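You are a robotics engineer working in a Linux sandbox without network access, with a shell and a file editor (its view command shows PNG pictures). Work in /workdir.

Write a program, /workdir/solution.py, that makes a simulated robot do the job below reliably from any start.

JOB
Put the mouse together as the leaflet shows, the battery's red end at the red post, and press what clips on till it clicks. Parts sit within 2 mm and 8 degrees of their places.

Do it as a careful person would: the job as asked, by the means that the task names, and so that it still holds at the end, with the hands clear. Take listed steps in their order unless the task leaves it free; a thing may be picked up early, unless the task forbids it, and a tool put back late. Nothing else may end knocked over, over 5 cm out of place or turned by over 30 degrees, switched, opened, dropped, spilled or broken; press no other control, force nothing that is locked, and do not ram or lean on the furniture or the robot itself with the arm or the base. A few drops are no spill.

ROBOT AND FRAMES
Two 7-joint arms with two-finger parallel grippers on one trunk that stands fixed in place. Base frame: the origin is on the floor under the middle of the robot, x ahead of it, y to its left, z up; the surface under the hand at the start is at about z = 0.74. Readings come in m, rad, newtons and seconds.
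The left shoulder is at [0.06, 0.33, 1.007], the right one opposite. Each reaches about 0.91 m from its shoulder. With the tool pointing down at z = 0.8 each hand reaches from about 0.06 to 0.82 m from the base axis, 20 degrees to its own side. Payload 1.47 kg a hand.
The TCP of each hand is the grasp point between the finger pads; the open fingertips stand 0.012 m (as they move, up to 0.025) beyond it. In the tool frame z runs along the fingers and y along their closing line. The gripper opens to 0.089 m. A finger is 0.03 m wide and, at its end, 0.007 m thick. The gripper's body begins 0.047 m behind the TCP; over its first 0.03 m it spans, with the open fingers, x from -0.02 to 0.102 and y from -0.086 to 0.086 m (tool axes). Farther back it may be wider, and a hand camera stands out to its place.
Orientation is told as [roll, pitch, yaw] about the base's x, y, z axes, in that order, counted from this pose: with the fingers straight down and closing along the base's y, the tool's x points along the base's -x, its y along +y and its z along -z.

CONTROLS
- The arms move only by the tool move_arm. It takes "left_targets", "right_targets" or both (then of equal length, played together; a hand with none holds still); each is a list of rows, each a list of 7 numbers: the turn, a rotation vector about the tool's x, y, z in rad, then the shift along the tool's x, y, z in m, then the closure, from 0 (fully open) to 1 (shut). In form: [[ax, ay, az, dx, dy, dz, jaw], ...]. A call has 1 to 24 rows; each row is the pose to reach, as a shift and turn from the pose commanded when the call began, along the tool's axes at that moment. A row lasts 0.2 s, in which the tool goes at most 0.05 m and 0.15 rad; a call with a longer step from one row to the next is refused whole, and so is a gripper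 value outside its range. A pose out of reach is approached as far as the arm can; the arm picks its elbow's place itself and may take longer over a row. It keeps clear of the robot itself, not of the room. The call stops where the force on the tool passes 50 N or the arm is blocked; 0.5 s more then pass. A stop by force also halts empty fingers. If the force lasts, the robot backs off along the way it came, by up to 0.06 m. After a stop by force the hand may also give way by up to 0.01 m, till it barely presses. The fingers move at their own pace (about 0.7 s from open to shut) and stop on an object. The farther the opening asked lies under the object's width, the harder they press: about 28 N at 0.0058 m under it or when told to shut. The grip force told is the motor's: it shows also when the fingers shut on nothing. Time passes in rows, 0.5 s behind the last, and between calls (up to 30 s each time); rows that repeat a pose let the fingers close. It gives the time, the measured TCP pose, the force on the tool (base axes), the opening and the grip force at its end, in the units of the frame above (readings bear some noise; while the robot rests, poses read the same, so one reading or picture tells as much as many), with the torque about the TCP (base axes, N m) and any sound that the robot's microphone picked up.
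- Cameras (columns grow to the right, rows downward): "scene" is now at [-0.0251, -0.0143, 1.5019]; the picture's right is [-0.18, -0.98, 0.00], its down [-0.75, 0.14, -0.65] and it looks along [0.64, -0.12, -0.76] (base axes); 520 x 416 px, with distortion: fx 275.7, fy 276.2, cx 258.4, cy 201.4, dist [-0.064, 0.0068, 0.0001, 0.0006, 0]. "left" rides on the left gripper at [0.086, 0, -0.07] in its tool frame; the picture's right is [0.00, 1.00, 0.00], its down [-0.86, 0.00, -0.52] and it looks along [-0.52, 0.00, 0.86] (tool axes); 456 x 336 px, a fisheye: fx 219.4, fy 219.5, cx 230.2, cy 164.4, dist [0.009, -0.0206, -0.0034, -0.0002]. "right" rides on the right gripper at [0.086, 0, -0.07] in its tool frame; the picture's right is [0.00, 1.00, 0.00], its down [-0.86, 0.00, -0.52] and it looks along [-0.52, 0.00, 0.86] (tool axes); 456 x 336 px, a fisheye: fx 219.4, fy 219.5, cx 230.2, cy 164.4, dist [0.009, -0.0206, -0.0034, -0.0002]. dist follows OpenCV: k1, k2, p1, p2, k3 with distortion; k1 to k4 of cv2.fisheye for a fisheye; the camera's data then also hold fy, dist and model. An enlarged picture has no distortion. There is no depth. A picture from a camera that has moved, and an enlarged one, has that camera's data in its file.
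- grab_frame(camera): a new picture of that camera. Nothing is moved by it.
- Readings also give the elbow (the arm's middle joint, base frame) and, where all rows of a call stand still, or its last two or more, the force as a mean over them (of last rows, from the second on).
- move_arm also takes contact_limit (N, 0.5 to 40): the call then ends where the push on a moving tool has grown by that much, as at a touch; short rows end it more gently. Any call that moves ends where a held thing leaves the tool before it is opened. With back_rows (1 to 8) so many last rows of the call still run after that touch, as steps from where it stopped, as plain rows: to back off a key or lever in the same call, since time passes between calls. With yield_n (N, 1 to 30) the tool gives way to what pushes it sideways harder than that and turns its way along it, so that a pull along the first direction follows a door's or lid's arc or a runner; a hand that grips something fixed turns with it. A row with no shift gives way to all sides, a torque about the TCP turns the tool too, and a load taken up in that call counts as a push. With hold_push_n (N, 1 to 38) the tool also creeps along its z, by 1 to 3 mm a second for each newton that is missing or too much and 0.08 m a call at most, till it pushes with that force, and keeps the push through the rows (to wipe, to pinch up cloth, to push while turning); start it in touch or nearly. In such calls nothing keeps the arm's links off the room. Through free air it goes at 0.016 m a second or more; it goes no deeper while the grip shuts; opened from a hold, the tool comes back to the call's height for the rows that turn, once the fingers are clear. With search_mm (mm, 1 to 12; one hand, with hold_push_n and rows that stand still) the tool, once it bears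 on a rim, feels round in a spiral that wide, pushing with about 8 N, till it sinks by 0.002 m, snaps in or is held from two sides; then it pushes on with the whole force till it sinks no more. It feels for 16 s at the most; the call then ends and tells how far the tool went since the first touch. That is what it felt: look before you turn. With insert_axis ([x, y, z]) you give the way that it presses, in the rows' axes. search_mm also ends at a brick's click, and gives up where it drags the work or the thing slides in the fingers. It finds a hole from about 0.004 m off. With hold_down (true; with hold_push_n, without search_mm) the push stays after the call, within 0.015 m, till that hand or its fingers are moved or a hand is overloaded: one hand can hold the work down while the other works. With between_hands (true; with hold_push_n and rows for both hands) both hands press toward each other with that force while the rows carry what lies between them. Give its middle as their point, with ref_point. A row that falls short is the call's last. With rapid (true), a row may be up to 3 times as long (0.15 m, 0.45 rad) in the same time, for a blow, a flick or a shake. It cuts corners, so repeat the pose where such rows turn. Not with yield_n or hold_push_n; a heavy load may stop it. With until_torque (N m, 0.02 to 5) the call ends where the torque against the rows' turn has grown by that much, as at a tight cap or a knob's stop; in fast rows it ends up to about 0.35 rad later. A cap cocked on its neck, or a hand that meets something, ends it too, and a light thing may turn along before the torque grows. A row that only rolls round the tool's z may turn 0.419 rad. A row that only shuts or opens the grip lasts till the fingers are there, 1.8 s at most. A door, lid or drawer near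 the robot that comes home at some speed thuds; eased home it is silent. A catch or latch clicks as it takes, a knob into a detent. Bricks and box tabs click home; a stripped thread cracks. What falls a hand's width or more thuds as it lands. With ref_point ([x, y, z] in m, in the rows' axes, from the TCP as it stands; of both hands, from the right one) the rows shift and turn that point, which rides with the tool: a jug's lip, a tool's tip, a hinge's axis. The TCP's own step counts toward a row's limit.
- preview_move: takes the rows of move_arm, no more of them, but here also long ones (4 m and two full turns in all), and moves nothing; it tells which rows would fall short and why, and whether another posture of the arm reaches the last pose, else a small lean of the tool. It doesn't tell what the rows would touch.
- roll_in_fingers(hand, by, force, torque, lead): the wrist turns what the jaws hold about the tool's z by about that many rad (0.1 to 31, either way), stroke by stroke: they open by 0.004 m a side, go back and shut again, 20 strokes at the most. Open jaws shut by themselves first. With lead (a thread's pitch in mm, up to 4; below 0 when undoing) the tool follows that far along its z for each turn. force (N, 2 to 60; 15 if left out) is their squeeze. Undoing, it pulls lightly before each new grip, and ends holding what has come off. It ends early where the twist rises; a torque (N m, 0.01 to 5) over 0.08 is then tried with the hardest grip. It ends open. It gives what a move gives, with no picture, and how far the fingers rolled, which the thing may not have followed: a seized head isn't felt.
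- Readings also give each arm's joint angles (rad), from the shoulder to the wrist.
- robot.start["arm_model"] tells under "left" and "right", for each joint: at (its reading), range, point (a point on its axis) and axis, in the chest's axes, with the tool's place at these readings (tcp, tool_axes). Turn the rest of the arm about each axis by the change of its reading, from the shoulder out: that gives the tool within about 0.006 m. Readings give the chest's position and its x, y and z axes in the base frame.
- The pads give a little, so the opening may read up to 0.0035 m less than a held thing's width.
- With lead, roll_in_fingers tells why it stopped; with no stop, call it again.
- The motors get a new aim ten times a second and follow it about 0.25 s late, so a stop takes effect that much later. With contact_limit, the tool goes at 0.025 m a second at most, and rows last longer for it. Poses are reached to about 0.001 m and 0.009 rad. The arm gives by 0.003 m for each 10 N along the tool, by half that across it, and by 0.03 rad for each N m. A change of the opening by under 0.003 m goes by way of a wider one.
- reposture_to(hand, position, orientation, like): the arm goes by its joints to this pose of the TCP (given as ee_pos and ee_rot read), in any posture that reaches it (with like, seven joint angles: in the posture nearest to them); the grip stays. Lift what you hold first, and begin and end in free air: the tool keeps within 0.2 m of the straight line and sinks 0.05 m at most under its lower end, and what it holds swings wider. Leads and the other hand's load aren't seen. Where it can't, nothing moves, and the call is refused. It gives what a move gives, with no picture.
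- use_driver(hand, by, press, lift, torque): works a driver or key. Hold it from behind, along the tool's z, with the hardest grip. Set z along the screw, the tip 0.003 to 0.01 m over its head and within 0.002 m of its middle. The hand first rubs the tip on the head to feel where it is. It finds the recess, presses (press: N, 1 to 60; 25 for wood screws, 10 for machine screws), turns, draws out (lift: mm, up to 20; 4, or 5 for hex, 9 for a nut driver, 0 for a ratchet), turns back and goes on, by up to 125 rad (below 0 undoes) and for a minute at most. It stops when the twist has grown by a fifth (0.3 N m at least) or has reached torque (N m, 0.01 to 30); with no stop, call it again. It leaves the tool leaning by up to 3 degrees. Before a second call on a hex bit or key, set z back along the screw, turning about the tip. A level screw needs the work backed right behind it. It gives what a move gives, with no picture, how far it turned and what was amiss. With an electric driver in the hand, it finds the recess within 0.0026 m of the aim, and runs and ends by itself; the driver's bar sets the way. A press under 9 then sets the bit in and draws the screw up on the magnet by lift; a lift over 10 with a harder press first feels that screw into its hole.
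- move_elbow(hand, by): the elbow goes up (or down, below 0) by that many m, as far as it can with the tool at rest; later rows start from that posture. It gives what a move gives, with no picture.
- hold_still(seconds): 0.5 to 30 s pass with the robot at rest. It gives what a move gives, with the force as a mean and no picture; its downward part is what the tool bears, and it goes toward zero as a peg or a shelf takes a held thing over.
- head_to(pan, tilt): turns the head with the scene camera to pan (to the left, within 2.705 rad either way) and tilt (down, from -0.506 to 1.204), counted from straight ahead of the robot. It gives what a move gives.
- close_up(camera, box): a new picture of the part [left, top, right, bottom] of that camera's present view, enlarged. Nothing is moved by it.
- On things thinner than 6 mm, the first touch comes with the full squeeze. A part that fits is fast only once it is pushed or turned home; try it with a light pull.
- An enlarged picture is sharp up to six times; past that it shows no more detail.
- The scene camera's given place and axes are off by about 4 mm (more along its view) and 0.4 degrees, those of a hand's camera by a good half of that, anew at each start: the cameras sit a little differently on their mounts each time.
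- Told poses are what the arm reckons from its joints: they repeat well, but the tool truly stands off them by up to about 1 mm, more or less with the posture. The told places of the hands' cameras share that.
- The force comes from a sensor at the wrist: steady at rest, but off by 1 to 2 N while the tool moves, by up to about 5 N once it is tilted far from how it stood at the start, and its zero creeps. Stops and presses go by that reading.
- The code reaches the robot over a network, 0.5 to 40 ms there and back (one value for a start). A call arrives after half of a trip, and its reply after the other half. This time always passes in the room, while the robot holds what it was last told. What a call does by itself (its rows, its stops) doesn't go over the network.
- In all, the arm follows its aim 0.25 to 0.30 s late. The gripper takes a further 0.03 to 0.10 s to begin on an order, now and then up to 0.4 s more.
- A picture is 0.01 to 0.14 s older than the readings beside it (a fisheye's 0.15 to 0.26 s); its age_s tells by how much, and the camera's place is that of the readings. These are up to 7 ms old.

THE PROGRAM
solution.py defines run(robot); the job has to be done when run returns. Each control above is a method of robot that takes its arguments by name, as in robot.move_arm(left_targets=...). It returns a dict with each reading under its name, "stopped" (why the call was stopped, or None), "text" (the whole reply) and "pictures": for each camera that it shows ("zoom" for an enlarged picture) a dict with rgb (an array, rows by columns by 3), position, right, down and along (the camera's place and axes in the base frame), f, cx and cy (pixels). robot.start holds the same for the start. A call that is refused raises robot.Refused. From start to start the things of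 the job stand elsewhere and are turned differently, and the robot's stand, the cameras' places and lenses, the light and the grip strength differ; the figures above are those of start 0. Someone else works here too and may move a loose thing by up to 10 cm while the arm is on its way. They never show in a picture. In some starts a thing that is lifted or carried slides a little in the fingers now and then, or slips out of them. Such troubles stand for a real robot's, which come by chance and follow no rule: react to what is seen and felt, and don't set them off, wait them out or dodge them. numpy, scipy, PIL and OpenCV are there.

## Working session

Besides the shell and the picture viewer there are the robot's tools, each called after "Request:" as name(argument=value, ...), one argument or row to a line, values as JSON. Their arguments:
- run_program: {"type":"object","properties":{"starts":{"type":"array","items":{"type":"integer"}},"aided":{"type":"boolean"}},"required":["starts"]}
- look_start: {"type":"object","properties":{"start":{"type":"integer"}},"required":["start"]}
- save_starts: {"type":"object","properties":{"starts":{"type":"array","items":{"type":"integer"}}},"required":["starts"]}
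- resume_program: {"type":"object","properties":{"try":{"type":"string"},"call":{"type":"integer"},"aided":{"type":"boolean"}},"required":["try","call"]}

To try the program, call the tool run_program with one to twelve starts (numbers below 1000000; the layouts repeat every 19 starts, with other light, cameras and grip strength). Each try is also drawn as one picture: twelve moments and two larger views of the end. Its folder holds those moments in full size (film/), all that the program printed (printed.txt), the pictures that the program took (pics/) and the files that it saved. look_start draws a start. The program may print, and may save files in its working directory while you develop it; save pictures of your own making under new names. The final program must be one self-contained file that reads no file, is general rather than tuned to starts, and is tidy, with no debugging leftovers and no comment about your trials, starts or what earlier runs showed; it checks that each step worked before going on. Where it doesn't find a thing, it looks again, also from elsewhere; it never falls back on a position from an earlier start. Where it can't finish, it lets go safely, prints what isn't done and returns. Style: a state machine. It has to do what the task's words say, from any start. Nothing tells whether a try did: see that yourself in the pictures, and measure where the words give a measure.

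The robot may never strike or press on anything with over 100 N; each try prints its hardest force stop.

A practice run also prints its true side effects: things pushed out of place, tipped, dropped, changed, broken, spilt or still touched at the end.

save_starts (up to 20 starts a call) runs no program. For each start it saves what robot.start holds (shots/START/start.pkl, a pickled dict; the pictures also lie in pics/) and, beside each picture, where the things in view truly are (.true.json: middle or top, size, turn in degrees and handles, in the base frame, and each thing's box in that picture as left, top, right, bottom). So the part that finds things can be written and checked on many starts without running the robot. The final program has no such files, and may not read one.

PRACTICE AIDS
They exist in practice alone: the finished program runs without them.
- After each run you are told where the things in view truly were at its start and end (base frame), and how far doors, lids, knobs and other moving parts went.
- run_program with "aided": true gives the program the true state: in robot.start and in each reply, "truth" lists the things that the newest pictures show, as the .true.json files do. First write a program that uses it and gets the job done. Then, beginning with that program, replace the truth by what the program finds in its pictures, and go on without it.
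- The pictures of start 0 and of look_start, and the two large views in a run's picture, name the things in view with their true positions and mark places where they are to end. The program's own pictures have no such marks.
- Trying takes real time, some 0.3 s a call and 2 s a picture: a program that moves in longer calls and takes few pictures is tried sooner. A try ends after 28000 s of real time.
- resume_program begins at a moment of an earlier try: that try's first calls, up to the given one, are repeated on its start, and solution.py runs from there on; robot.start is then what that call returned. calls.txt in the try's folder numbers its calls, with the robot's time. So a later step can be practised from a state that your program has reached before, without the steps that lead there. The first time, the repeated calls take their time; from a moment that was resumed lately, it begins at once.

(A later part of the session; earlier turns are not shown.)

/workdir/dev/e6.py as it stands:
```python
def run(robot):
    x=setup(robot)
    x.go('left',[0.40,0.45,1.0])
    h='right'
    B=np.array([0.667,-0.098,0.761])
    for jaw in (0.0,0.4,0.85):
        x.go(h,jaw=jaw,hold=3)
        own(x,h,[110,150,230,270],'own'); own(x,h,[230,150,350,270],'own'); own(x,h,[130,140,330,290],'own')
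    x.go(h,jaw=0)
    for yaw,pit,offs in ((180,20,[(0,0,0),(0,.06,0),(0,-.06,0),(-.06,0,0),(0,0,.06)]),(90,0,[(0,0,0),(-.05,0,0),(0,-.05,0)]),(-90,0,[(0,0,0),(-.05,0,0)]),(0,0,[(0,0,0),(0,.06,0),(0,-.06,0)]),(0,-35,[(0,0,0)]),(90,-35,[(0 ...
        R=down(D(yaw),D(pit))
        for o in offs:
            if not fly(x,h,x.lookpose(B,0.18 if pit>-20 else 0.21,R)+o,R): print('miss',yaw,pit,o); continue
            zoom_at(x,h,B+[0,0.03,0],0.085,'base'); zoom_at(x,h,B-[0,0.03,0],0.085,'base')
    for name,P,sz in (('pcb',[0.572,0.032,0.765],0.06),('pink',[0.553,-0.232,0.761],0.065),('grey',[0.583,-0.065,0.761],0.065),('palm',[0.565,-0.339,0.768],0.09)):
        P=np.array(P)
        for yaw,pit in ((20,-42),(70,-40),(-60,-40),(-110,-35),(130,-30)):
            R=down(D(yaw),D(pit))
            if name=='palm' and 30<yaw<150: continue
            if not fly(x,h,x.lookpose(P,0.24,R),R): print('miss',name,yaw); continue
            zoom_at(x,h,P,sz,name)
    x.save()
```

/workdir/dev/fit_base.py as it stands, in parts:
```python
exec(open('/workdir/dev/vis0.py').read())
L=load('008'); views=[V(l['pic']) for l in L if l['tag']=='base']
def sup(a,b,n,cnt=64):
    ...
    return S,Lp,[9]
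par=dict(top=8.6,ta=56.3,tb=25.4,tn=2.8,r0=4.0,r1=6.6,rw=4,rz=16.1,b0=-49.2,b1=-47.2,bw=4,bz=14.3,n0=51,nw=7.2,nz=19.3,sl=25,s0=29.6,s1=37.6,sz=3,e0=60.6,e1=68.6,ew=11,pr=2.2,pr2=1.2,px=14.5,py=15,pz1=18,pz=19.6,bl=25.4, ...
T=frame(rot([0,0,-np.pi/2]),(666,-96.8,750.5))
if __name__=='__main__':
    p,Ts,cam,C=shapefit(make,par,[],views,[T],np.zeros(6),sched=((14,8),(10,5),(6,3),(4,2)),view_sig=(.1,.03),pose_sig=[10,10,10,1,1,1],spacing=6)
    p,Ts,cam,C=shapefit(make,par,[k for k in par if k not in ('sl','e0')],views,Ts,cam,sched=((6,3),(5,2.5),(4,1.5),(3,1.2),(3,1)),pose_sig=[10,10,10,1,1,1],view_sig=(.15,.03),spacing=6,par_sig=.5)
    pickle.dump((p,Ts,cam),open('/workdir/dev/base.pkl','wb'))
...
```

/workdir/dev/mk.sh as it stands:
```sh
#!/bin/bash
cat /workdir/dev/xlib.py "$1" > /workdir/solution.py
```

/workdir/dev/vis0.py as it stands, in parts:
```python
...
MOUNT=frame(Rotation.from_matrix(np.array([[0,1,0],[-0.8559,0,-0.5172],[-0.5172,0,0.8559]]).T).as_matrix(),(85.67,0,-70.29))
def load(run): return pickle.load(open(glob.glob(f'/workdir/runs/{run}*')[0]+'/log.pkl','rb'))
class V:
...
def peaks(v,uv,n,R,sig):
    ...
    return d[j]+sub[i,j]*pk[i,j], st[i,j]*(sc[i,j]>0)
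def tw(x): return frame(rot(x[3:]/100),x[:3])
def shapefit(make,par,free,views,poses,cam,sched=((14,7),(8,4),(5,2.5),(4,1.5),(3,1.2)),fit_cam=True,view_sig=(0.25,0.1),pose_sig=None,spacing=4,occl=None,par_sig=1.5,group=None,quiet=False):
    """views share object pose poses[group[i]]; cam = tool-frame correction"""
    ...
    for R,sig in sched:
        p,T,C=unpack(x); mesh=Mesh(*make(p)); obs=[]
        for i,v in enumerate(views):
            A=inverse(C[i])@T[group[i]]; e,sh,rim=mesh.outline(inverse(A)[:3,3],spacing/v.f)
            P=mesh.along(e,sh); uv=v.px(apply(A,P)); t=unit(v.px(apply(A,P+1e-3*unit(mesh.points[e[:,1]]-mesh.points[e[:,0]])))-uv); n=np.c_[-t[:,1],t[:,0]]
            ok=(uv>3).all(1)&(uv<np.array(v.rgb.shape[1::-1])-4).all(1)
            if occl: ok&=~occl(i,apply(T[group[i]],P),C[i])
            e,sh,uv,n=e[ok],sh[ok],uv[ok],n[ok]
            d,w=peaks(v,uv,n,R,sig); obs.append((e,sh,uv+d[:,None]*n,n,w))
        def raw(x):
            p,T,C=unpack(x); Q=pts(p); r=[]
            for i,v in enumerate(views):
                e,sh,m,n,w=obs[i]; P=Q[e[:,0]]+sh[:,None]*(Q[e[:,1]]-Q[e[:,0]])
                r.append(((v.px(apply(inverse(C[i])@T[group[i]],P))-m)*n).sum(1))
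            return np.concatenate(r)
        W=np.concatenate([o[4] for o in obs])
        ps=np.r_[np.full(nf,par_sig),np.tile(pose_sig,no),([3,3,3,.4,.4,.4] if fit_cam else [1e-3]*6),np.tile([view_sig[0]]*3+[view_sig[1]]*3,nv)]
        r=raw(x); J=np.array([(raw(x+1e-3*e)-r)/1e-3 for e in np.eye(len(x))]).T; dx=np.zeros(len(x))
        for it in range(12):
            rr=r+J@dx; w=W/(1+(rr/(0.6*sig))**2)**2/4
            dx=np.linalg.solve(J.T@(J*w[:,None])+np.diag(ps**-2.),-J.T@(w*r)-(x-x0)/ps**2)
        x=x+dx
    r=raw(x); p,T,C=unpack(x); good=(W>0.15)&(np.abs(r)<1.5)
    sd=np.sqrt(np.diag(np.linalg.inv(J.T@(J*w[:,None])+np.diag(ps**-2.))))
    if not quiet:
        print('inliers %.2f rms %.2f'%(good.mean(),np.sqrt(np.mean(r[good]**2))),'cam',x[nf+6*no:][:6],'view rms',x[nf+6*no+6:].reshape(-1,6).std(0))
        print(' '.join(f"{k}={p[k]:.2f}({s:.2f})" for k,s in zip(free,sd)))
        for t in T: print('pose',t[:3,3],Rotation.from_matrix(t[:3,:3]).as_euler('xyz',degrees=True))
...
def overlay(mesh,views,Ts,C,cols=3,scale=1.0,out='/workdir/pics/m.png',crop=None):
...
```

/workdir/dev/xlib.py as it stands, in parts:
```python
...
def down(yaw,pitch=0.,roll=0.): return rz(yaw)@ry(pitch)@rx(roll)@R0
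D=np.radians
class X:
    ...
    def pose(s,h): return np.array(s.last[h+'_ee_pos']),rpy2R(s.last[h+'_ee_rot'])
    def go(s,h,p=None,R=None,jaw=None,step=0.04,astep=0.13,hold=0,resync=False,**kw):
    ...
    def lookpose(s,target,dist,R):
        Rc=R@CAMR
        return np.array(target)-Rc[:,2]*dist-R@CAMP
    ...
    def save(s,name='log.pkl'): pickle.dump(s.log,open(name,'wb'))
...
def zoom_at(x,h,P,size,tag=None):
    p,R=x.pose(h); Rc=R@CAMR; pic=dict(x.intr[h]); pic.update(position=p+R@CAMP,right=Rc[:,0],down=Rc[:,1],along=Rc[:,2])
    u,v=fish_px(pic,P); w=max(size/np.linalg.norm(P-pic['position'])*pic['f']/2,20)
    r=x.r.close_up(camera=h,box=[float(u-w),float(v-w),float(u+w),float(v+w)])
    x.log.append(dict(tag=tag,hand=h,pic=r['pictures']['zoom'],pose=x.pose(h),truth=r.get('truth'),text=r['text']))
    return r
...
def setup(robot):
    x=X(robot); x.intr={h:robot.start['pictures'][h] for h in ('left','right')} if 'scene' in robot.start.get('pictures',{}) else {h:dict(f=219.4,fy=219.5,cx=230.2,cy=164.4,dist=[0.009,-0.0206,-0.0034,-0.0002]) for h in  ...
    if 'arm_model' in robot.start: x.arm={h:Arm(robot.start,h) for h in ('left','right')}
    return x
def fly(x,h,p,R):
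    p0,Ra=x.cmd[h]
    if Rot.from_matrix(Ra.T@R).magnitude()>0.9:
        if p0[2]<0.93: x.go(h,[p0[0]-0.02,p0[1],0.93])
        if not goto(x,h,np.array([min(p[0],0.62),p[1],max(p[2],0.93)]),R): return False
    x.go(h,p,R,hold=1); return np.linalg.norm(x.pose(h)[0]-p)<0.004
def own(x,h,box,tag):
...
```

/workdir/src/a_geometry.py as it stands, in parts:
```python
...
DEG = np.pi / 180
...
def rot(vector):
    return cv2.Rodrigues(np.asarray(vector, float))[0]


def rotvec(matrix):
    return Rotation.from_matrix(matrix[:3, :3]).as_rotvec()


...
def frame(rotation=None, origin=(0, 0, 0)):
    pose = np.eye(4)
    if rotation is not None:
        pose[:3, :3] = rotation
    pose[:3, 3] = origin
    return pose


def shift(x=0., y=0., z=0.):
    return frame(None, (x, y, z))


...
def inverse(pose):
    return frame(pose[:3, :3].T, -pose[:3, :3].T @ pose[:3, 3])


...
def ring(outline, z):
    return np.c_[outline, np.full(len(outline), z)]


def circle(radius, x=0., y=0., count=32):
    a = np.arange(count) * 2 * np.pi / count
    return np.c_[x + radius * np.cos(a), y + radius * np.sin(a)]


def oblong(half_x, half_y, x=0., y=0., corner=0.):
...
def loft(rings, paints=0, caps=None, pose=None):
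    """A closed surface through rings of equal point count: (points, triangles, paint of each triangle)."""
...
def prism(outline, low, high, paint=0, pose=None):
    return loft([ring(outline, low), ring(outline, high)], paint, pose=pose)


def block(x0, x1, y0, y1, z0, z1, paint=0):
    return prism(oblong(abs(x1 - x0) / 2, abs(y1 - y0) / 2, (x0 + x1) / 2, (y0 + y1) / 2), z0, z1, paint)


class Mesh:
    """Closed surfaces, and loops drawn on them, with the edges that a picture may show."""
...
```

View /workdir/pics/m.png

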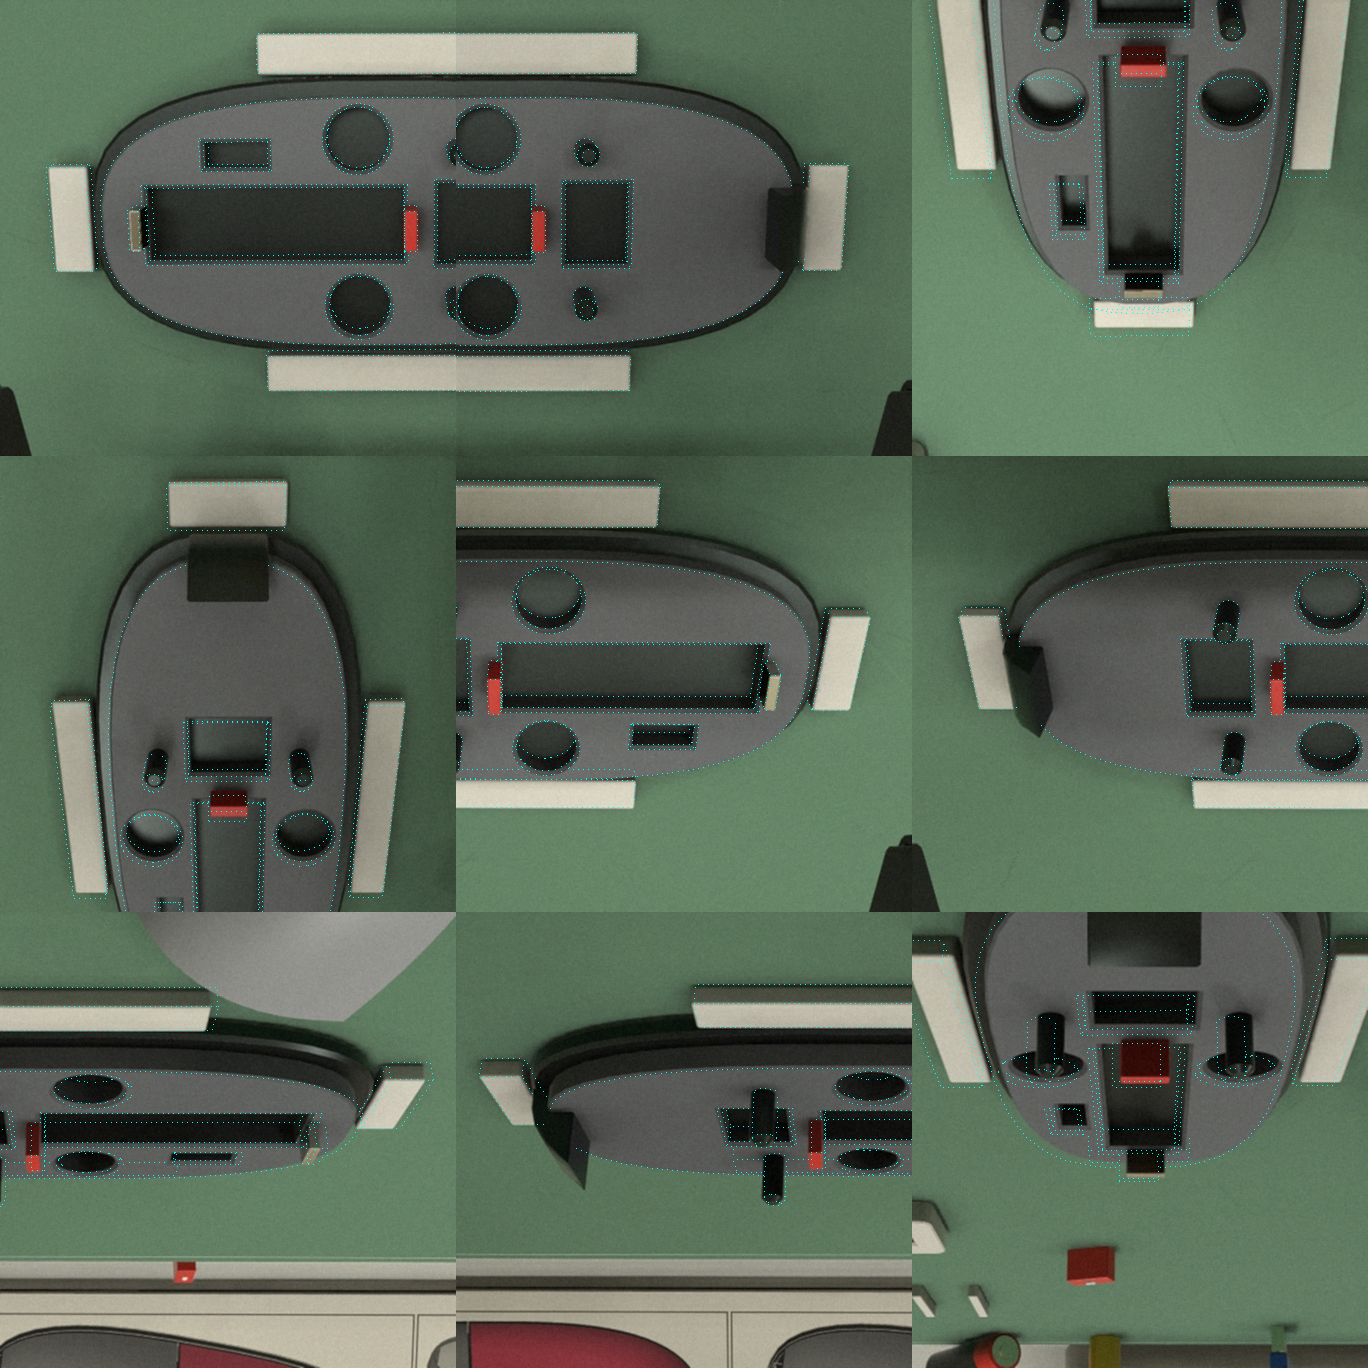

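```bash
cd /workdir; python3 - <<'EOF'
s=open('dev/vis0.py').read()
s=s.replace("def tw(x):","""def response(v):
    if not hasattr(v,'resp'):
        gx=cv2.Sobel(v.im,cv2.CV_32F,1,0)/8; gy=cv2.Sobel(v.im,cv2.CV_32F,0,1)/8
        a=(gx*gx-gy*gy).sum(2); b=2*(gx*gy).sum(2); out=[]
        for k in range(8):
            m=np.maximum(np.sqrt(np.maximum(a*np.cos(k*np.pi/4)+b*np.sin(k*np.pi/4),0))-1.5,0); out.append(np.pad(cv2.GaussianBlur((m/(m+6)).astype('f4'),(0,0),1.2),64))
        v.resp=np.array(out)
    return v.resp
def bestshift(v,uv,n,R):
    r=response(v); b=np.round(np.arctan2(n[:,1],n[:,0])/(np.pi/8)).astype(int)%8; u=uv.round().astype(int)+64; acc=0
    for k,(x,y) in zip(b,u): acc=acc+r[k,y-R:y+R+1,x-R:x+R+1]
    y,x=np.unravel_index(acc.argmax(),acc.shape); return np.array([x-R,y-R])
def tw(x):""")
s=s.replace("d,w=peaks(v,uv,n,R,sig);","""R_=R
            if R>=20: uv=uv+bestshift(v,uv,n,R); R_=5
            d,w=peaks(v,uv,n,R_,min(sig,R_));""")
s=s.replace("w=W/(1+(rr/(0.6*sig))**2)**2/4","w=W/(1+(rr/(0.6*sig*(1+3*0.6**it*(R>=20))))**2)**2/4")
open('dev/vis0.py','w').write(s)
s=open('dev/fit_base.py').read()
s=s.replace("sched=((14,8),(10,5),(6,3),(4,2)),view_sig=(.1,.03)","sched=((40,8),(30,4),(20,3),(4,2)),view_sig=(.3,.03)").replace("par=dict(top=8.6","par=dict(top=9").replace("bx=-21.7","bx=-21.5").replace("ux=-29.2,uy=13.6","ux=-29,uy=14").replace("lx=16.6","lx=17").replace("wx=-5.4,wy=17.3","wx=-5,wy=17").replace("sz=3,","sz=3.6,").replace("ch=.6,","ch=.7,").replace("view_sig=(.15,.03)","view_sig=(.3,.03)")
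open('dev/fit_base.py','w').write(s)
EOF
time python3 dev/fit_base.py
```

```text
inliers 0.84 rms 0.63 cam [ 1.55 -0.85  0.54 -0.55 -0.34  0.12] view rms [0.85 0.54 0.34 0.01 0.02 0.01]

pose [666.26 -97.16 750.72] [  0.1    0.17 -89.99]
inliers 0.80 rms 0.53 cam [ 1.23 -1.25  1.3  -0.68 -0.24 -0.17] view rms [0.59 0.42 0.29 0.01 0.01 0.  ]
top=9.29(0.05) ta=56.19(0.06) tb=25.20(0.02) tn=2.78(0.01) r0=4.10(0.04) r1=6.58(0.04) rw=3.96(0.04) rz=16.14(0.07) b0=-49.24(0.07) b1=-47.16(0.06) bw=3.92(0.07) bz=14.60(0.11) n0=51.00(0.50) nw=7.20(0.50) nz=19.30(0.50) s0=29.54(0.02) s1=37.35(0.02) sz=3.68(0.05) e1=68.38(0.04) ew=10.93(0.03) pr=2.18(0.02) pr2=1.21(0.05) px=14.54(0.03) py=15.01(0.02) pz1=18.22(0.08) pz=19.33(0.11) bl=25.60(0.03) bh=7.41(0.01) bx=-21.50(0.03) ul=6.27(0.04) uh=2.51(0.03) ux=-29.02(0.05) uy=14.02(0.03) ll=6.26(0.02) lh=8.26(0.02) lx=17.05(0.03) wr=6.26(0.01) wx=-4.98(0.03) wy=17.02(0.02) ch=0.73(0.01) bch=0.73(0.02) wd=5.07(0.13) bd=5.13(0.14) ud=5.21(0.23) ld=3.78(0.26)
pose [666.31 -97.29 750.4 ] [  0.08   0.08 -89.81]
[0.22 0.37 0.39]
[-0.19 -0.6   0.16]
[ 0.11 -1.09 -0.07]
[0.59 0.1  0.37]
[-0.48 -0.14 -0.19]
[0.9  0.01 0.02]
[-0.49  0.03 -0.44]
[0.39 0.4  0.57]
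[-0.7   0.05 -0.59]
[0.21 0.13 0.05]
[-0.43 -0.19 -0.65]
[-0.13  0.74  0.  ]
[ 0.1  -0.78 -0.39]
[-0.46  0.86 -0.51]
[0.52 0.33 0.78]
real	0m14.685s
user	0m18.120s
sys	0m1.246s
```

```bash
cd /workdir; cat > dev/e7.py <<'EOF'
def run(robot):
    x=setup(robot)
    x.go('left',[0.40,0.45,1.0])
    h='right'
    B=np.array([0.667,-0.098,0.761])
    R=down(D(180),D(0)); p=x.lookpose(B,0.17,R)
    fly(x,h,p,R)
    def shot(tag): zoom_at(x,h,B,0.135,tag); x.log[-1]['q']=x.last[h+'_joint angles']
    for o in ((0,.04,0),(0,-.04,0),(-.04,0,0),(.03,0,0),(0,0,.04),(0,0,-.02)):
        x.go(h,p+o); x.go(h,p); shot('from%s'%(o,))
        x.last=robot.hold_still(seconds=1.0); shot('  waited')
    for k in range(1,7):
        x.go(h,p+[0,0.01*k,0],hold=3); shot('y%d'%k)
    x.go(h,p+[0,0,0.04])
    for k in range(1,9):
        x.go(h,p+[0,0,0.04-0.008*k],hold=3); shot('z%d'%k)
    x.save()
EOF
dev/mk.sh dev/e7.py
```

```text
(no output)
```

Request:
run_program(
  starts=[0],
  aided=true,
)

```text
start 0: the program ran to its end; ended at 50 s after 62 calls; force stops 0; side effects: none; picture: runs/009_start0/film.png
truly, at the start (base frame, m): blue receiver middle [0.618, 0.169, 0.759], turned -79.0 degrees; brass weight middle [0.776, 0.12, 0.759], turned 107.0 degrees; brass weight middle [0.683, 0.186, 0.759], turned 17.0 degrees; yellow lens middle [0.464, -0.149, 0.747], turned -3.0 degrees; mouse circuit board middle [0.572, 0.032, 0.767], turned -90.0 degrees; grey scroll wheel middle [0.732, -0.223, 0.764], turned -90.0 degrees; mouse battery middle [0.735, 0.197, 0.758], turned -128.0 degrees; white speed button middle [0.677, -0.262, 0.763], turned 165.0 degrees; pink button cover middle [0.553, -0.232, 0.761], turned 109.0 degrees; grey button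 cover middle [0.583, -0.065, 0.761], turned 161.0 degrees; pink palm shell middle [0.565, -0.339, 0.768], turned -156.0 degrees; blue t-shirt middle [0.569, 0.364, 0.773], its own corners (two of the hem, then the upper outer ends) [[0.689, 0.327, 0.746], [0.576, 0.426, 0.746], [0.557, 0.4, 0.745], [0.613, 0.289, 0.745]], the middle of its top edge [0.505, 0.388, 0.749], 20% lying open; green t-shirt middle [0.57, -0.572, 0.773], its own corners (two of the hem, then the upper outer ends) [[0.689, -0.609, 0.746], [0.577, -0.51, 0.746], [0.557, -0.536, 0.745], [0.613, -0.647, 0.745]], the middle of its top edge [0.505, -0.548, 0.749], 20% lying open; cream basket middle [0.582, 0.37, 0.77], turned -90.0 degrees; green project board middle [0.637, -0.098, 0.753], turned -90.0 degrees; yellow basket middle [0.582, -0.566, 0.77], turned -90.0 degrees
truly, at the end (base frame, m): blue receiver middle [0.618, 0.169, 0.759], turned -79.0 degrees; brass weight middle [0.776, 0.12, 0.759], turned 107.0 degrees; brass weight middle [0.683, 0.186, 0.759], turned 17.0 degrees; yellow lens middle [0.464, -0.149, 0.747], turned -3.0 degrees; mouse circuit board middle [0.572, 0.032, 0.767], turned -90.0 degrees; grey scroll wheel middle [0.732, -0.223, 0.764], turned -90.0 degrees; mouse battery middle [0.735, 0.197, 0.758], turned -128.0 degrees; red microswitch middle [0.802, -0.06, 0.745], turned 180.0 degrees; red microswitch middle [0.683, 0.06, 0.756], turned -160.0 degrees; white speed button middle [0.677, -0.262, 0.763], turned 165.0 degrees; pink button cover middle [0.553, -0.232, 0.761], turned 109.0 degrees; grey button cover middle [0.583, -0.065, 0.761], turned 161.0 degrees; pink palm shell middle [0.565, -0.339, 0.768], turned -156.0 degrees; black mouse base middle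 [0.667, -0.098, 0.761], turned -90.0 degrees; green project board middle [0.637, -0.098, 0.753], turned -90.0 degrees; mouse leaflet middle [0.932, -0.098, 0.873], turned -90.0 degrees
```

```bash
cd /workdir; cat > dev/an7.py <<'EOF'
__name__='x'
exec(open('/workdir/dev/fit_base.py').read())
p,Ts,cam=pickle.load(open('/workdir/dev/base.pkl','rb'))
L=load(sys.argv[1])
for l in L:
    v=V(l['pic'])
    _,T,_,C=shapefit(make,p,[],[v],Ts,cam,sched=((20,3),(4,2),(3,1.2),(3,1)),fit_cam=False,view_sig=(1e-3,1e-4),pose_sig=[10,10,10,.15,.15,.15],quiet=True)
    tool=v.told@inverse(MOUNT)
    print(l['tag'].ljust(22),T[0][:3,3]-Ts[0][:3,3],np.degrees(rotvec(T[0]@inverse(Ts[0]))),'tool',tool[:3,3],tool[:3,3]-1000*l['pose'][0],l['pic']['age_s'],l['q'])
EOF
python3 dev/an7.py 009
```

```text
from(0, 0.04, 0)       [ 0.28 -0.34  0.19] [-0.03  0.03 -0.02] tool [667.95 -97.54 837.81] [-0.45 -0.64  1.11] 0.228 [0.377, 0.756, -0.014, 1.326, 0.01, 1.059, 0.36]
  waited               [ 0.2  -0.47 -0.06] [-0.02  0.03 -0.02] tool [667.94 -97.69 837.82] [-0.56 -0.59  1.02] 0.229 [0.375, 0.756, -0.014, 1.326, 0.01, 1.059, 0.36]
from(0, -0.04, 0)      [0.99 2.32 0.17] [-0.02  0.02 -0.01] tool [668.9  -97.95 837.64] [-0.7  -0.45  0.74] 0.239 [0.374, 0.759, -0.014, 1.321, 0.009, 1.061, 0.36]
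  waited               [ 0.02 -0.32 -0.32] [-0.02  0.02 -0.02] tool [668.64 -98.   837.32] [-0.66 -0.4   0.72] 0.229 [0.374, 0.759, -0.012, 1.323, 0.01, 1.061, 0.36]
from(-0.04, 0, 0)      [ 2.19 -0.38  0.51] [-0.02  0.03 -0.02] tool [669.07 -98.79 837.7 ] [-0.53 -0.59  0.7 ] 0.216 [0.372, 0.761, -0.012, 1.319, 0.01, 1.063, 0.358]
  waited               [ 0.15 -0.42 -0.21] [-0.02  0.02 -0.02] tool [668.63 -98.65 837.43] [-0.47 -0.65  0.73] 0.216 [0.372, 0.757, -0.012, 1.325, 0.009, 1.059, 0.36]
from(0.03, 0, 0)       [ 0.44 -1.    0.09] [-0.03  0.03 -0.03] tool [668.84 -98.13 837.7 ] [-0.36 -0.53  1.1 ] 0.236 [0.372, 0.757, -0.01, 1.325, 0.009, 1.058, 0.36]
  waited               [ 0.26 -0.44 -0.17] [-0.03  0.03 -0.02] tool [668.84 -98.22 837.32] [-0.36 -0.62  1.02] 0.213 [0.372, 0.759, -0.01, 1.323, 0.009, 1.061, 0.36]
from(0, 0, 0.04)       [ 1.68  0.2  -1.04] [-0.01  0.01 -0.01] tool [669.17 -98.09 837.58] [-0.43 -0.69  1.08] 0.233 [0.37, 0.761, -0.009, 1.321, 0.007, 1.061, 0.361]
  waited               [ 0.2  -0.45 -0.16] [-0.03  0.03 -0.02] tool [668.85 -98.31 837.31] [-0.45 -0.71  1.11] 0.234 [0.372, 0.759, -0.01, 1.323, 0.007, 1.059, 0.361]
from(0, 0, -0.02)      [ 1.14 -0.33  1.14] [-0.02  0.02 -0.01] tool [669.03 -98.38 837.91] [-0.37 -0.68  0.91] 0.22 [0.37, 0.757, -0.009, 1.325, 0.007, 1.059, 0.361]
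  waited               [ 0.3  -0.56 -0.17] [-0.02  0.03 -0.02] tool [668.75 -98.51 837.5 ] [-0.45 -0.71  0.9 ] 0.221 [0.37, 0.757, -0.009, 1.325, 0.007, 1.059, 0.361]
y1                     [ 0.32 -0.32  0.06] [-0.02  0.03 -0.01] tool [668.42 -88.38 837.84] [-0.38 -0.28  1.14] 0.222 [0.384, 0.771, -0.007, 1.3, 0.005, 1.07, 0.375]
y2                     [ 0.3  -0.36  0.14] [-0.01  0.02 -0.01] tool [668.22 -78.57 837.44] [-0.58 -0.57  1.14] 0.234 [0.396, 0.787, -0.005, 1.276, 0.003, 1.08, 0.391]
y3                     [ 0.52 -0.65  0.3 ] [-0.01  0.02 -0.02] tool [668.64 -68.77 837.91] [-0.16 -0.67  1.31] 0.212 [0.408, 0.805, -0.003, 1.244, 0.003, 1.094, 0.405]
y4                     [ 0.44 -0.2   0.29] [-0.    0.01 -0.02] tool [668.45 -58.24 836.91] [-0.65 -0.74  0.81] 0.213 [0.422, 0.824, -0.002, 1.213, 0.002, 1.107, 0.421]
y5                     [ 0.5  -0.27  0.31] [-0.    0.01 -0.01] tool [668.13 -48.94 837.23] [-0.47 -0.54  1.03] 0.225 [0.435, 0.84, 0.0, 1.185, 0.0, 1.119, 0.433]
y6                     [ 0.49 -0.19 -0.21] [-0.    0.02 -0.01] tool [668.73 -37.94 837.53] [-0.27 -0.54  0.73] 0.226 [0.447, 0.862, 0.002, 1.143, 0.0, 1.138, 0.449]
z1                     [ 0.37 -0.37 -0.34] [-0.02  0.02 -0.02] tool [668.84 -98.6  869.52] [-0.16 -0.7   1.12] 0.22 [0.368, 0.723, -0.007, 1.29, 0.005, 1.131, 0.361]
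z2                     [ 0.19 -0.28  0.08] [-0.02  0.03 -0.02] tool [668.73 -98.49 861.73] [-0.27 -0.29  1.13] 0.222 [0.368, 0.731, -0.007, 1.299, 0.005, 1.112, 0.361]
z3                     [ 0.13 -0.47 -0.13] [-0.03  0.03 -0.02] tool [668.83 -98.69 853.33] [-0.57 -0.79  1.03] 0.213 [0.368, 0.74, -0.007, 1.307, 0.005, 1.094, 0.361]
z4                     [ 0.01 -0.59 -0.35] [-0.03  0.03 -0.02] tool [667.91 -98.4  845.55] [-0.69 -0.7   0.75] 0.225 [0.37, 0.747, -0.007, 1.319, 0.005, 1.077, 0.363]
z5                     [ 0.18 -0.5   0.02] [-0.02  0.03 -0.01] tool [668.54 -98.26 837.82] [-0.46 -0.76  1.22] 0.226 [0.37, 0.757, -0.007, 1.325, 0.005, 1.061, 0.363]
z6                     [ 0.17 -0.59 -0.19] [-0.02  0.02 -0.01] tool [668.24 -98.5  829.22] [-0.66 -0.8   0.92] 0.238 [0.368, 0.768, -0.007, 1.333, 0.005, 1.042, 0.361]
z7                     [ 0.34 -0.25 -0.14] [-0.02  0.02 -0.01] tool [668.35 -98.18 821.21] [-0.25 -0.48  1.01] 0.239 [0.368, 0.778, -0.007, 1.339, 0.005, 1.026, 0.361]
z8                     [ 0.3  -0.55 -0.13] [-0.02  0.02 -0.01] tool [668.54 -98.34 813.53] [-0.46 -0.64  1.03] 0.241 [0.368, 0.789, -0.005, 1.344, 0.005, 1.011, 0.361]
```

```bash
cd /workdir
python3 - <<'EOF'
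s=open('/workdir/dev/xlib.py').read()
s=s.replace("x.go(h,p,R,hold=1); return","x.go(h,p,R,hold=1); x.last=x.r.hold_still(seconds=1.0); return")
open('/workdir/dev/xlib.py','w').write(s)
s=open('/workdir/dev/e6.py').read()
s=s.replace("    x.save()","""    for name,P,sz in (('pcb',[0.572,0.032,0.765],0.06),('pink',[0.553,-0.232,0.761],0.065),('grey',[0.583,-0.065,0.761],0.065),('palm',[0.565,-0.339,0.768],0.09),('wheel',[0.732,-0.223,0.764],0.04),('btn',[0.677,-0.262,0.763],0.04),('lens',[0.464,-0.149,0.747],0.035),('sw',[0.683,0.06,0.756],0.03),('pins',[0.685,-0.29,0.757],0.09)):
        P=np.array(P)
        for yaw,pit in ((200,31),(90,0),(-90,0),(-10,-20)):
            R=down(D(yaw),D(pit))
            if not fly(x,h,x.lookpose(P,0.19,R),R): print('miss',name,yaw); continue
            zoom_at(x,h,P,sz,name)
    fly(x,h,np.array([0.66,-0.098,0.83]),down(np.pi))
    p=np.array([0.66,-0.098,0.83])
    for ax in range(3):
        out=[]
        for k in list(range(1,9))+list(range(7,-1,-1)):
            d=np.zeros(3); d[ax]=0.0002*k; x.go(h,p+d,hold=1); out.append(np.round(1000*(x.pose(h)[0]-p),1))
        print(np.array(out).T)
    x.save()""").replace("x.go(h,jaw=jaw,hold=3)","x.go(h,jaw=jaw,hold=3); x.last=robot.hold_still(seconds=1.0)")
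open('/workdir/dev/e8.py','w').write(s)
EOF
dev/mk.sh dev/e8.py
```

```text
(no output)
```

Request:
run_program(
  starts=[0],
  aided=true,
)

```text
start 0: the program ran to its end; ended at 492 s after 389 calls; force stops 0; side effects: none; picture: runs/010_start0/film.png
truly, at the start (base frame, m): blue receiver middle [0.618, 0.169, 0.759], turned -79.0 degrees; brass weight middle [0.776, 0.12, 0.759], turned 107.0 degrees; brass weight middle [0.683, 0.186, 0.759], turned 17.0 degrees; yellow lens middle [0.464, -0.149, 0.747], turned -3.0 degrees; mouse circuit board middle [0.572, 0.032, 0.767], turned -90.0 degrees; grey scroll wheel middle [0.732, -0.223, 0.764], turned -90.0 degrees; mouse battery middle [0.735, 0.197, 0.758], turned -128.0 degrees; white speed button middle [0.677, -0.262, 0.763], turned 165.0 degrees; pink button cover middle [0.553, -0.232, 0.761], turned 109.0 degrees; grey button cover middle [0.583, -0.065, 0.761], turned 161.0 degrees; pink palm shell middle [0.565, -0.339, 0.768], turned -156.0 degrees; blue t-shirt middle [0.569, 0.364, 0.773], its own corners (two of the hem, then the upper outer ends) [[0.689, 0.327, 0.746], [0.576, 0.426, 0.746], [0.557, 0.4, 0.745], [0.613, 0.289, 0.745]], the middle of its top edge [0.505, 0.388, 0.749], 20% lying open; green t-shirt middle [0.57, -0.572, 0.773], its own corners (two of the hem, then the upper outer ends) [[0.689, -0.609, 0.746], [0.577, -0.51, 0.746], [0.557, -0.536, 0.745], [0.613, -0.647, 0.745]], the middle of its top edge [0.505, -0.548, 0.749], 20% lying open; cream basket middle [0.582, 0.37, 0.77], turned -90.0 degrees; green project board middle [0.637, -0.098, 0.753], turned -90.0 degrees; yellow basket middle [0.582, -0.566, 0.77], turned -90.0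 degrees
truly, at the end (base frame, m): blue receiver middle [0.618, 0.169, 0.759], turned -79.0 degrees; brass weight middle [0.776, 0.12, 0.759], turned 107.0 degrees; brass weight middle [0.683, 0.186, 0.759], turned 17.0 degrees; yellow lens middle [0.464, -0.149, 0.747], turned -3.0 degrees; mouse circuit board middle [0.572, 0.032, 0.767], turned -90.0 degrees; grey scroll wheel middle [0.732, -0.223, 0.764], turned -90.0 degrees; mouse battery middle [0.735, 0.197, 0.758], turned -128.0 degrees; red microswitch middle [0.802, -0.06, 0.745], turned 180.0 degrees; red microswitch middle [0.683, 0.06, 0.756], turned -160.0 degrees; white speed button middle [0.677, -0.262, 0.763], turned 165.0 degrees; pink button cover middle [0.553, -0.232, 0.761], turned 109.0 degrees; grey button cover middle [0.583, -0.065, 0.761], turned 161.0 degrees; pink palm shell middle [0.565, -0.339, 0.768], turned -156.0 degrees; black mouse base middle [0.667, -0.098, 0.761], turned -90.0 degrees; green project board middle [0.637, -0.098, 0.753], turned -90.0 degrees; mouse leaflet middle [0.932, -0.098, 0.873], turned -90.0 degrees
unreach [ 0.62       -0.02354793  0.93      ] 0.002835069794129821
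miss -90 -30 (0, 0, 0)
miss pcb -110
miss grey 70
miss grey -110
miss sw 90
miss sw -90
[[ 0.9  0.8  0.8  0.8  0.8  1.3  1.4  1.4  1.3  1.3  1.4  1.4  1.3  1.4
   0.   0. ]
 [ 0.   0.1  0.1  0.1  0.1  0.1  0.1  0.1  0.1  0.1  0.1  0.1  0.1  0.1
   0.5  0.5]
 [-0.7 -0.6 -0.6 -0.6 -0.6 -0.5 -0.4 -0.5 -0.4 -0.5 -0.4 -0.4 -0.4 -0.4
  -0.2 -0.3]]
[[ 0.1  0.1  0.1  0.4  0.5  0.5  0.5  0.4  0.5  0.5  0.5  0.5  0.4  0.5
   0.5  0.5]
 [ 0.4  0.4  0.4  1.6  1.5  1.5  1.5  1.5  1.5  1.5  1.5  1.5  1.5  0.4
   0.5  0.5]
 [-0.2 -0.2 -0.2 -0.3 -0.2 -0.2 -0.2 -0.2 -0.2 -0.2 -0.2 -0.2 -0.2 -0.3
  -0.3 -0.3]]
[[ 0.5  0.5  0.4  0.4  0.4  0.4  0.4  0.4  0.4  0.3  0.4  0.4  0.4  0.4
   0.3  0.4]
 [ 0.5  0.5  0.5  0.4  0.4  0.5  0.4  0.4  0.3  0.5  0.6  0.6  0.6  0.5
   0.5  0.5]
 [-0.3 -0.3  1.   0.9  0.9  0.9  0.9  2.   1.9  0.6  0.7  0.7  0.7  0.7
  -0.4 -0.2]]
```

```bash
cd /workdir; sed -i "s/load('008')/load('010')/" dev/fit_base.py; python3 dev/fit_base.py
```

```text
inliers 0.85 rms 0.62 cam [ 1.4  -0.26  0.07 -0.42 -0.36 -0.09] view rms [0.23 0.2  0.15 0.   0.   0.  ]

pose [666.29 -97.4  751.17] [  0.11   0.15 -89.89]
inliers 0.85 rms 0.48 cam [ 1.48 -0.45  0.39 -0.56 -0.4  -0.06] view rms [0.17 0.19 0.12 0.   0.   0.  ]
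top=8.75(0.05) ta=56.22(0.06) tb=25.23(0.02) tn=2.78(0.01) r0=4.09(0.04) r1=6.57(0.04) rw=3.96(0.03) rz=15.64(0.07) b0=-49.26(0.07) b1=-47.22(0.06) bw=3.90(0.06) bz=14.10(0.10) n0=51.00(0.50) nw=7.20(0.50) nz=19.30(0.50) s0=29.56(0.02) s1=37.38(0.02) sz=3.11(0.05) e1=68.43(0.03) ew=10.94(0.03) pr=2.18(0.02) pr2=1.21(0.04) px=14.54(0.03) py=15.03(0.02) pz1=17.70(0.08) pz=18.83(0.10) bl=25.60(0.03) bh=7.41(0.01) bx=-21.51(0.03) ul=6.26(0.04) uh=2.50(0.02) ux=-29.04(0.04) uy=14.02(0.03) ll=6.26(0.02) lh=8.26(0.02) lx=17.04(0.03) wr=6.26(0.01) wx=-4.99(0.02) wy=17.03(0.02) ch=0.74(0.01) bch=0.73(0.02) wd=5.10(0.12) bd=5.38(0.14) ud=5.25(0.15) ld=4.45(0.29)
pose [666.25 -97.42 751.69] [  0.03   0.07 -89.91]
[ 0.02 -0.2  -0.18]
[-0.17  0.02  0.16]
[ 0.12 -0.31 -0.03]
[ 0.04 -0.1   0.22]
[0.04 0.16 0.03]
[-0.02  0.26 -0.11]
[-0.03  0.06  0.1 ]
[0.09 0.13 0.1 ]
[-0.14 -0.01 -0.12]
[-0.02  0.21 -0.15]
[-0.05  0.14  0.12]
[-0.25  0.35 -0.22]
[-0.02 -0.14 -0.02]
[ 0.22 -0.34  0.39]
[ 0.19 -0.28 -0.17]
```

```bash
cd /workdir
cat > dev/fit_parts.py <<'EOF'
exec(open('/workdir/dev/vis0.py').read())
L=load('010'); cam=np.array([1.48,-.45,.39,-.56,-.4,-.06])
def O(p): return type('o',(),p)
def P(x,y,z,yaw): return frame(rot([0,0,yaw*DEG]),(x-.75,y+.6,z+.45))
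XZ=frame(np.array([[1,0,0],[0,0,-1],[0,1,0.]]))
def fork(g,y):
    S=[block(g.fx-g.fl,g.fx+g.fl,y-g.fw,y+g.fw,g.t,g.fz)]
    for s in (1,-1):
        o=np.array([[g.fl,g.fz],[g.fl,g.ft],[g.f2,g.ft],[g.f1,g.fm],[g.f1,g.fz]])*[s,1]+[g.fx,0]
        S.append(prism(o,-y-g.fw,-y+g.fw,0,XZ))
    return S
def pcb(p):
    g=O(p); out=np.array([[-g.l,-g.w],[g.cx,-g.w],[g.l,-g.cy],[g.l,g.cy],[g.cx,g.w],[-g.l,g.w]])
    S=[prism(out,0,g.t)]; Lp=[ring(oblong(g.wl,g.ww,g.wx),g.t)]
    for s in (1,-1):
        sh=lambda e:oblong(g.sl+e,g.sw+e,g.sx,s*g.sy)
        S.append(loft([ring(sh(g.so),g.t),ring(sh(g.so),g.sz),ring(sh(g.sc),g.sz),ring(sh(0),g.sz-g.sc),ring(sh(0),g.t+.01)]))
        S+=fork(g,s*g.fy); Lp.append(ring(circle(g.hr,g.hx,s*g.hy,24),g.t))
    return S,Lp
def wheel(p):
    g=O(p); S=[loft([ring(circle(r,count=40),z) for r,z in ((g.r-g.c,-g.w),(g.r,g.c-g.w),(g.r,g.w-g.c),(g.r-g.c,g.w))],pose=shift(0,0,g.z)@XZ),prism(circle(g.ar,count=12),-g.al,g.al,0,shift(0,0,g.z)@XZ)]
    return S+fork(g,g.fy)+fork(g,-g.fy),[]
def btn(p):
    g=O(p); s=lambda e:oblong(g.a+e,g.b+e,corner=g.k+e*.5)
    return [loft([ring(s(0),0),ring(s(0),g.g0),ring(s(-g.gd),g.g0+g.gd),ring(s(0),g.g1),ring(s(0),g.h-g.c),ring(s(-g.c),g.h)])],[]
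def lens(p):
    g=O(p); return [block(-g.a,g.a,-g.b,g.b,0,g.t),block(-g.c,g.c,-g.d,g.d,g.t,g.h)],[]
def sw(p):
    g=O(p); return [block(-g.a,g.a,-g.b,g.b,0,g.h),block(-g.c,g.c,-g.d,g.d,g.h,g.t)],[]
def pins(p):
    g=O(p); return [loft([ring(circle(r,x,y,20),z) for r,z in ((g.R,0),(g.R,g.h),(g.r,g.h),(g.r,g.h2),(g.r2,g.h3))]) for x,y in ((g.x1,g.y1),(g.x2,g.y2))],[]
M={'pcb':(pcb,dict(l=21,w=21,cx=7.2,cy=14.2,t=1.6,wl=4.2,ww=5.7,wx=-12.15,sl=6.7,sw=3.2,sx=4,sy=13.3,so=1.6,sz=4.1,sc=.8,fx=10.3,fl=5,fw=1.5,fy=5.4,fz=11.5,ft=16,f1=1.8,f2=3.3,fm=14,hr=2.7,hx=-14.7,hy=15),P(572,32,759,-90)),
 'wheel':(wheel,dict(r=10,c=.5,w=3.3,z=13,ar=1.5,al=7,t=0,fx=0,fl=5,fw=1.5,fy=5.4,fz=11.5,ft=16,f1=1.8,f2=3.3,fm=14),P(732,-223,751,-90)),
 'btn':(btn,dict(a=6.5,b=7,k=1.5,g0=7,gd=.5,g1=8,h=24,c=.9),P(677,-262,751,165)),
 'lens':(lens,dict(a=6,b=8,t=4,c=3.3,d=4.8,h=14),P(464,-149,740,-3)),
 'sw':(sw,dict(a=6.4,b=2.9,h=8.3,c=1.3,d=.7,t=8.8),P(683,60,751,-160))}
if __name__=='__main__':
    for name in sys.argv[1:]:
        make,par,T=M[name]; views=[V(l['pic']) for l in L if l['tag']==name]
        p,Ts,_,C=shapefit(make,par,[],views,[T],cam,fit_cam=True,sched=((40,8),(20,3),(6,3)),view_sig=(.2,.01),pose_sig=[2,2,.5,.2,.2,2],quiet=True) if 0 else shapefit(make,par,[],views,[T],cam,fit_cam=False,sched=((40,8),(20,3),(6,3)),view_sig=(.2,.01),pose_sig=[2,2,.3,.2,.2,2],quiet=True)
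        p,Ts,_,C=shapefit(make,par,list(par),views,Ts,cam,fit_cam=False,sched=((10,5),(7,3.5),(5,2.5),(4,1.5),(3,1.2)),view_sig=(.15,.01),pose_sig=[1,1,.3,.2,.2,2],par_sig=.7)
        n=len(views); overlay(Mesh(*make(p)),views[:8],Ts*8,C,cols=4,scale=.85,out=f'/workdir/pics/f_{name}.png')
EOF
python3 dev/fit_parts.py pcb wheel btn lens sw; python3 -c "
import cv2,numpy as np
cv2.imwrite('/workdir/pics/m.png',np.vstack([cv2.imread(f'/workdir/pics/f_{n}.png') for n in ('pcb','wheel','btn')]))"
```

```text
inliers 0.86 rms 0.62 cam [ 1.48 -0.45  0.39 -0.56 -0.4  -0.06] view rms [0.42 0.29 0.04 0.   0.   0.  ]
l=20.97(0.02) w=20.93(0.02) cx=6.96(0.15) cy=13.90(0.06) t=1.42(0.03) wl=3.96(0.04) ww=5.43(0.04) wx=-12.08(0.04) sl=6.63(0.02) sw=3.12(0.02) sx=3.94(0.02) sy=13.04(0.01) so=1.55(0.02) sz=4.61(0.03) sc=0.82(0.02) fx=9.95(0.03) fl=5.01(0.02) fw=1.54(0.01) fy=5.31(0.01) fz=11.50(0.04) ft=16.38(0.04) f1=1.83(0.04) f2=3.16(0.04) fm=14.28(0.14) hr=2.44(0.04) hx=-14.62(0.05) hy=15.07(0.05)
pose [570.82  32.57 759.52] [  0.04   0.01 -89.89]
inliers 0.84 rms 0.53 cam [ 1.48 -0.45  0.39 -0.56 -0.4  -0.06] view rms [0.24 0.28 0.01 0.   0.   0.  ]
r=9.35(0.03) c=0.00(0.02) w=3.25(0.02) z=13.09(0.23) ar=1.52(0.05) al=6.87(0.04) t=0.43(0.24) fx=-0.15(0.04) fl=5.05(0.03) fw=1.50(0.02) fy=5.35(0.02) fz=11.42(0.24) ft=16.18(0.23) f1=1.85(0.06) f2=3.16(0.03) fm=14.01(0.27)
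pose [ 731.69 -222.58  751.22] [  0.1    0.06 -90.1 ]
inliers 0.90 rms 0.46 cam [ 1.48 -0.45  0.39 -0.56 -0.4  -0.06] view rms [0.15 0.15 0.03 0.   0.   0.  ]
a=6.55(0.02) b=7.25(0.02) k=2.11(0.08) g0=7.19(0.07) gd=0.41(0.05) g1=7.98(0.08) h=24.14(0.06) c=1.06(0.02)
pose [ 676.5  -261.44  752.06] [  0.02   0.03 165.38]
inliers 0.90 rms 0.52 cam [ 1.48 -0.45  0.39 -0.56 -0.4  -0.06] view rms [0.11 0.11 0.01 0.   0.   0.  ]
a=6.00(0.02) b=7.95(0.02) t=4.14(0.07) c=3.42(0.03) d=4.94(0.03) h=13.35(0.07)
pose [ 463.07 -148.88  740.77] [-0.04 -0.14 -3.26]
inliers 0.96 rms 0.33 cam [ 1.48 -0.45  0.39 -0.56 -0.4  -0.06] view rms [0.01 0.03 0.   0.   0.   0.  ]
a=6.35(0.04) b=2.83(0.02) h=9.08(0.10) c=1.41(0.08) d=0.72(0.05) t=9.72(0.13)
pose [682.23  60.74 752.1 ] [  -0.05   -0.02 -159.87]
```

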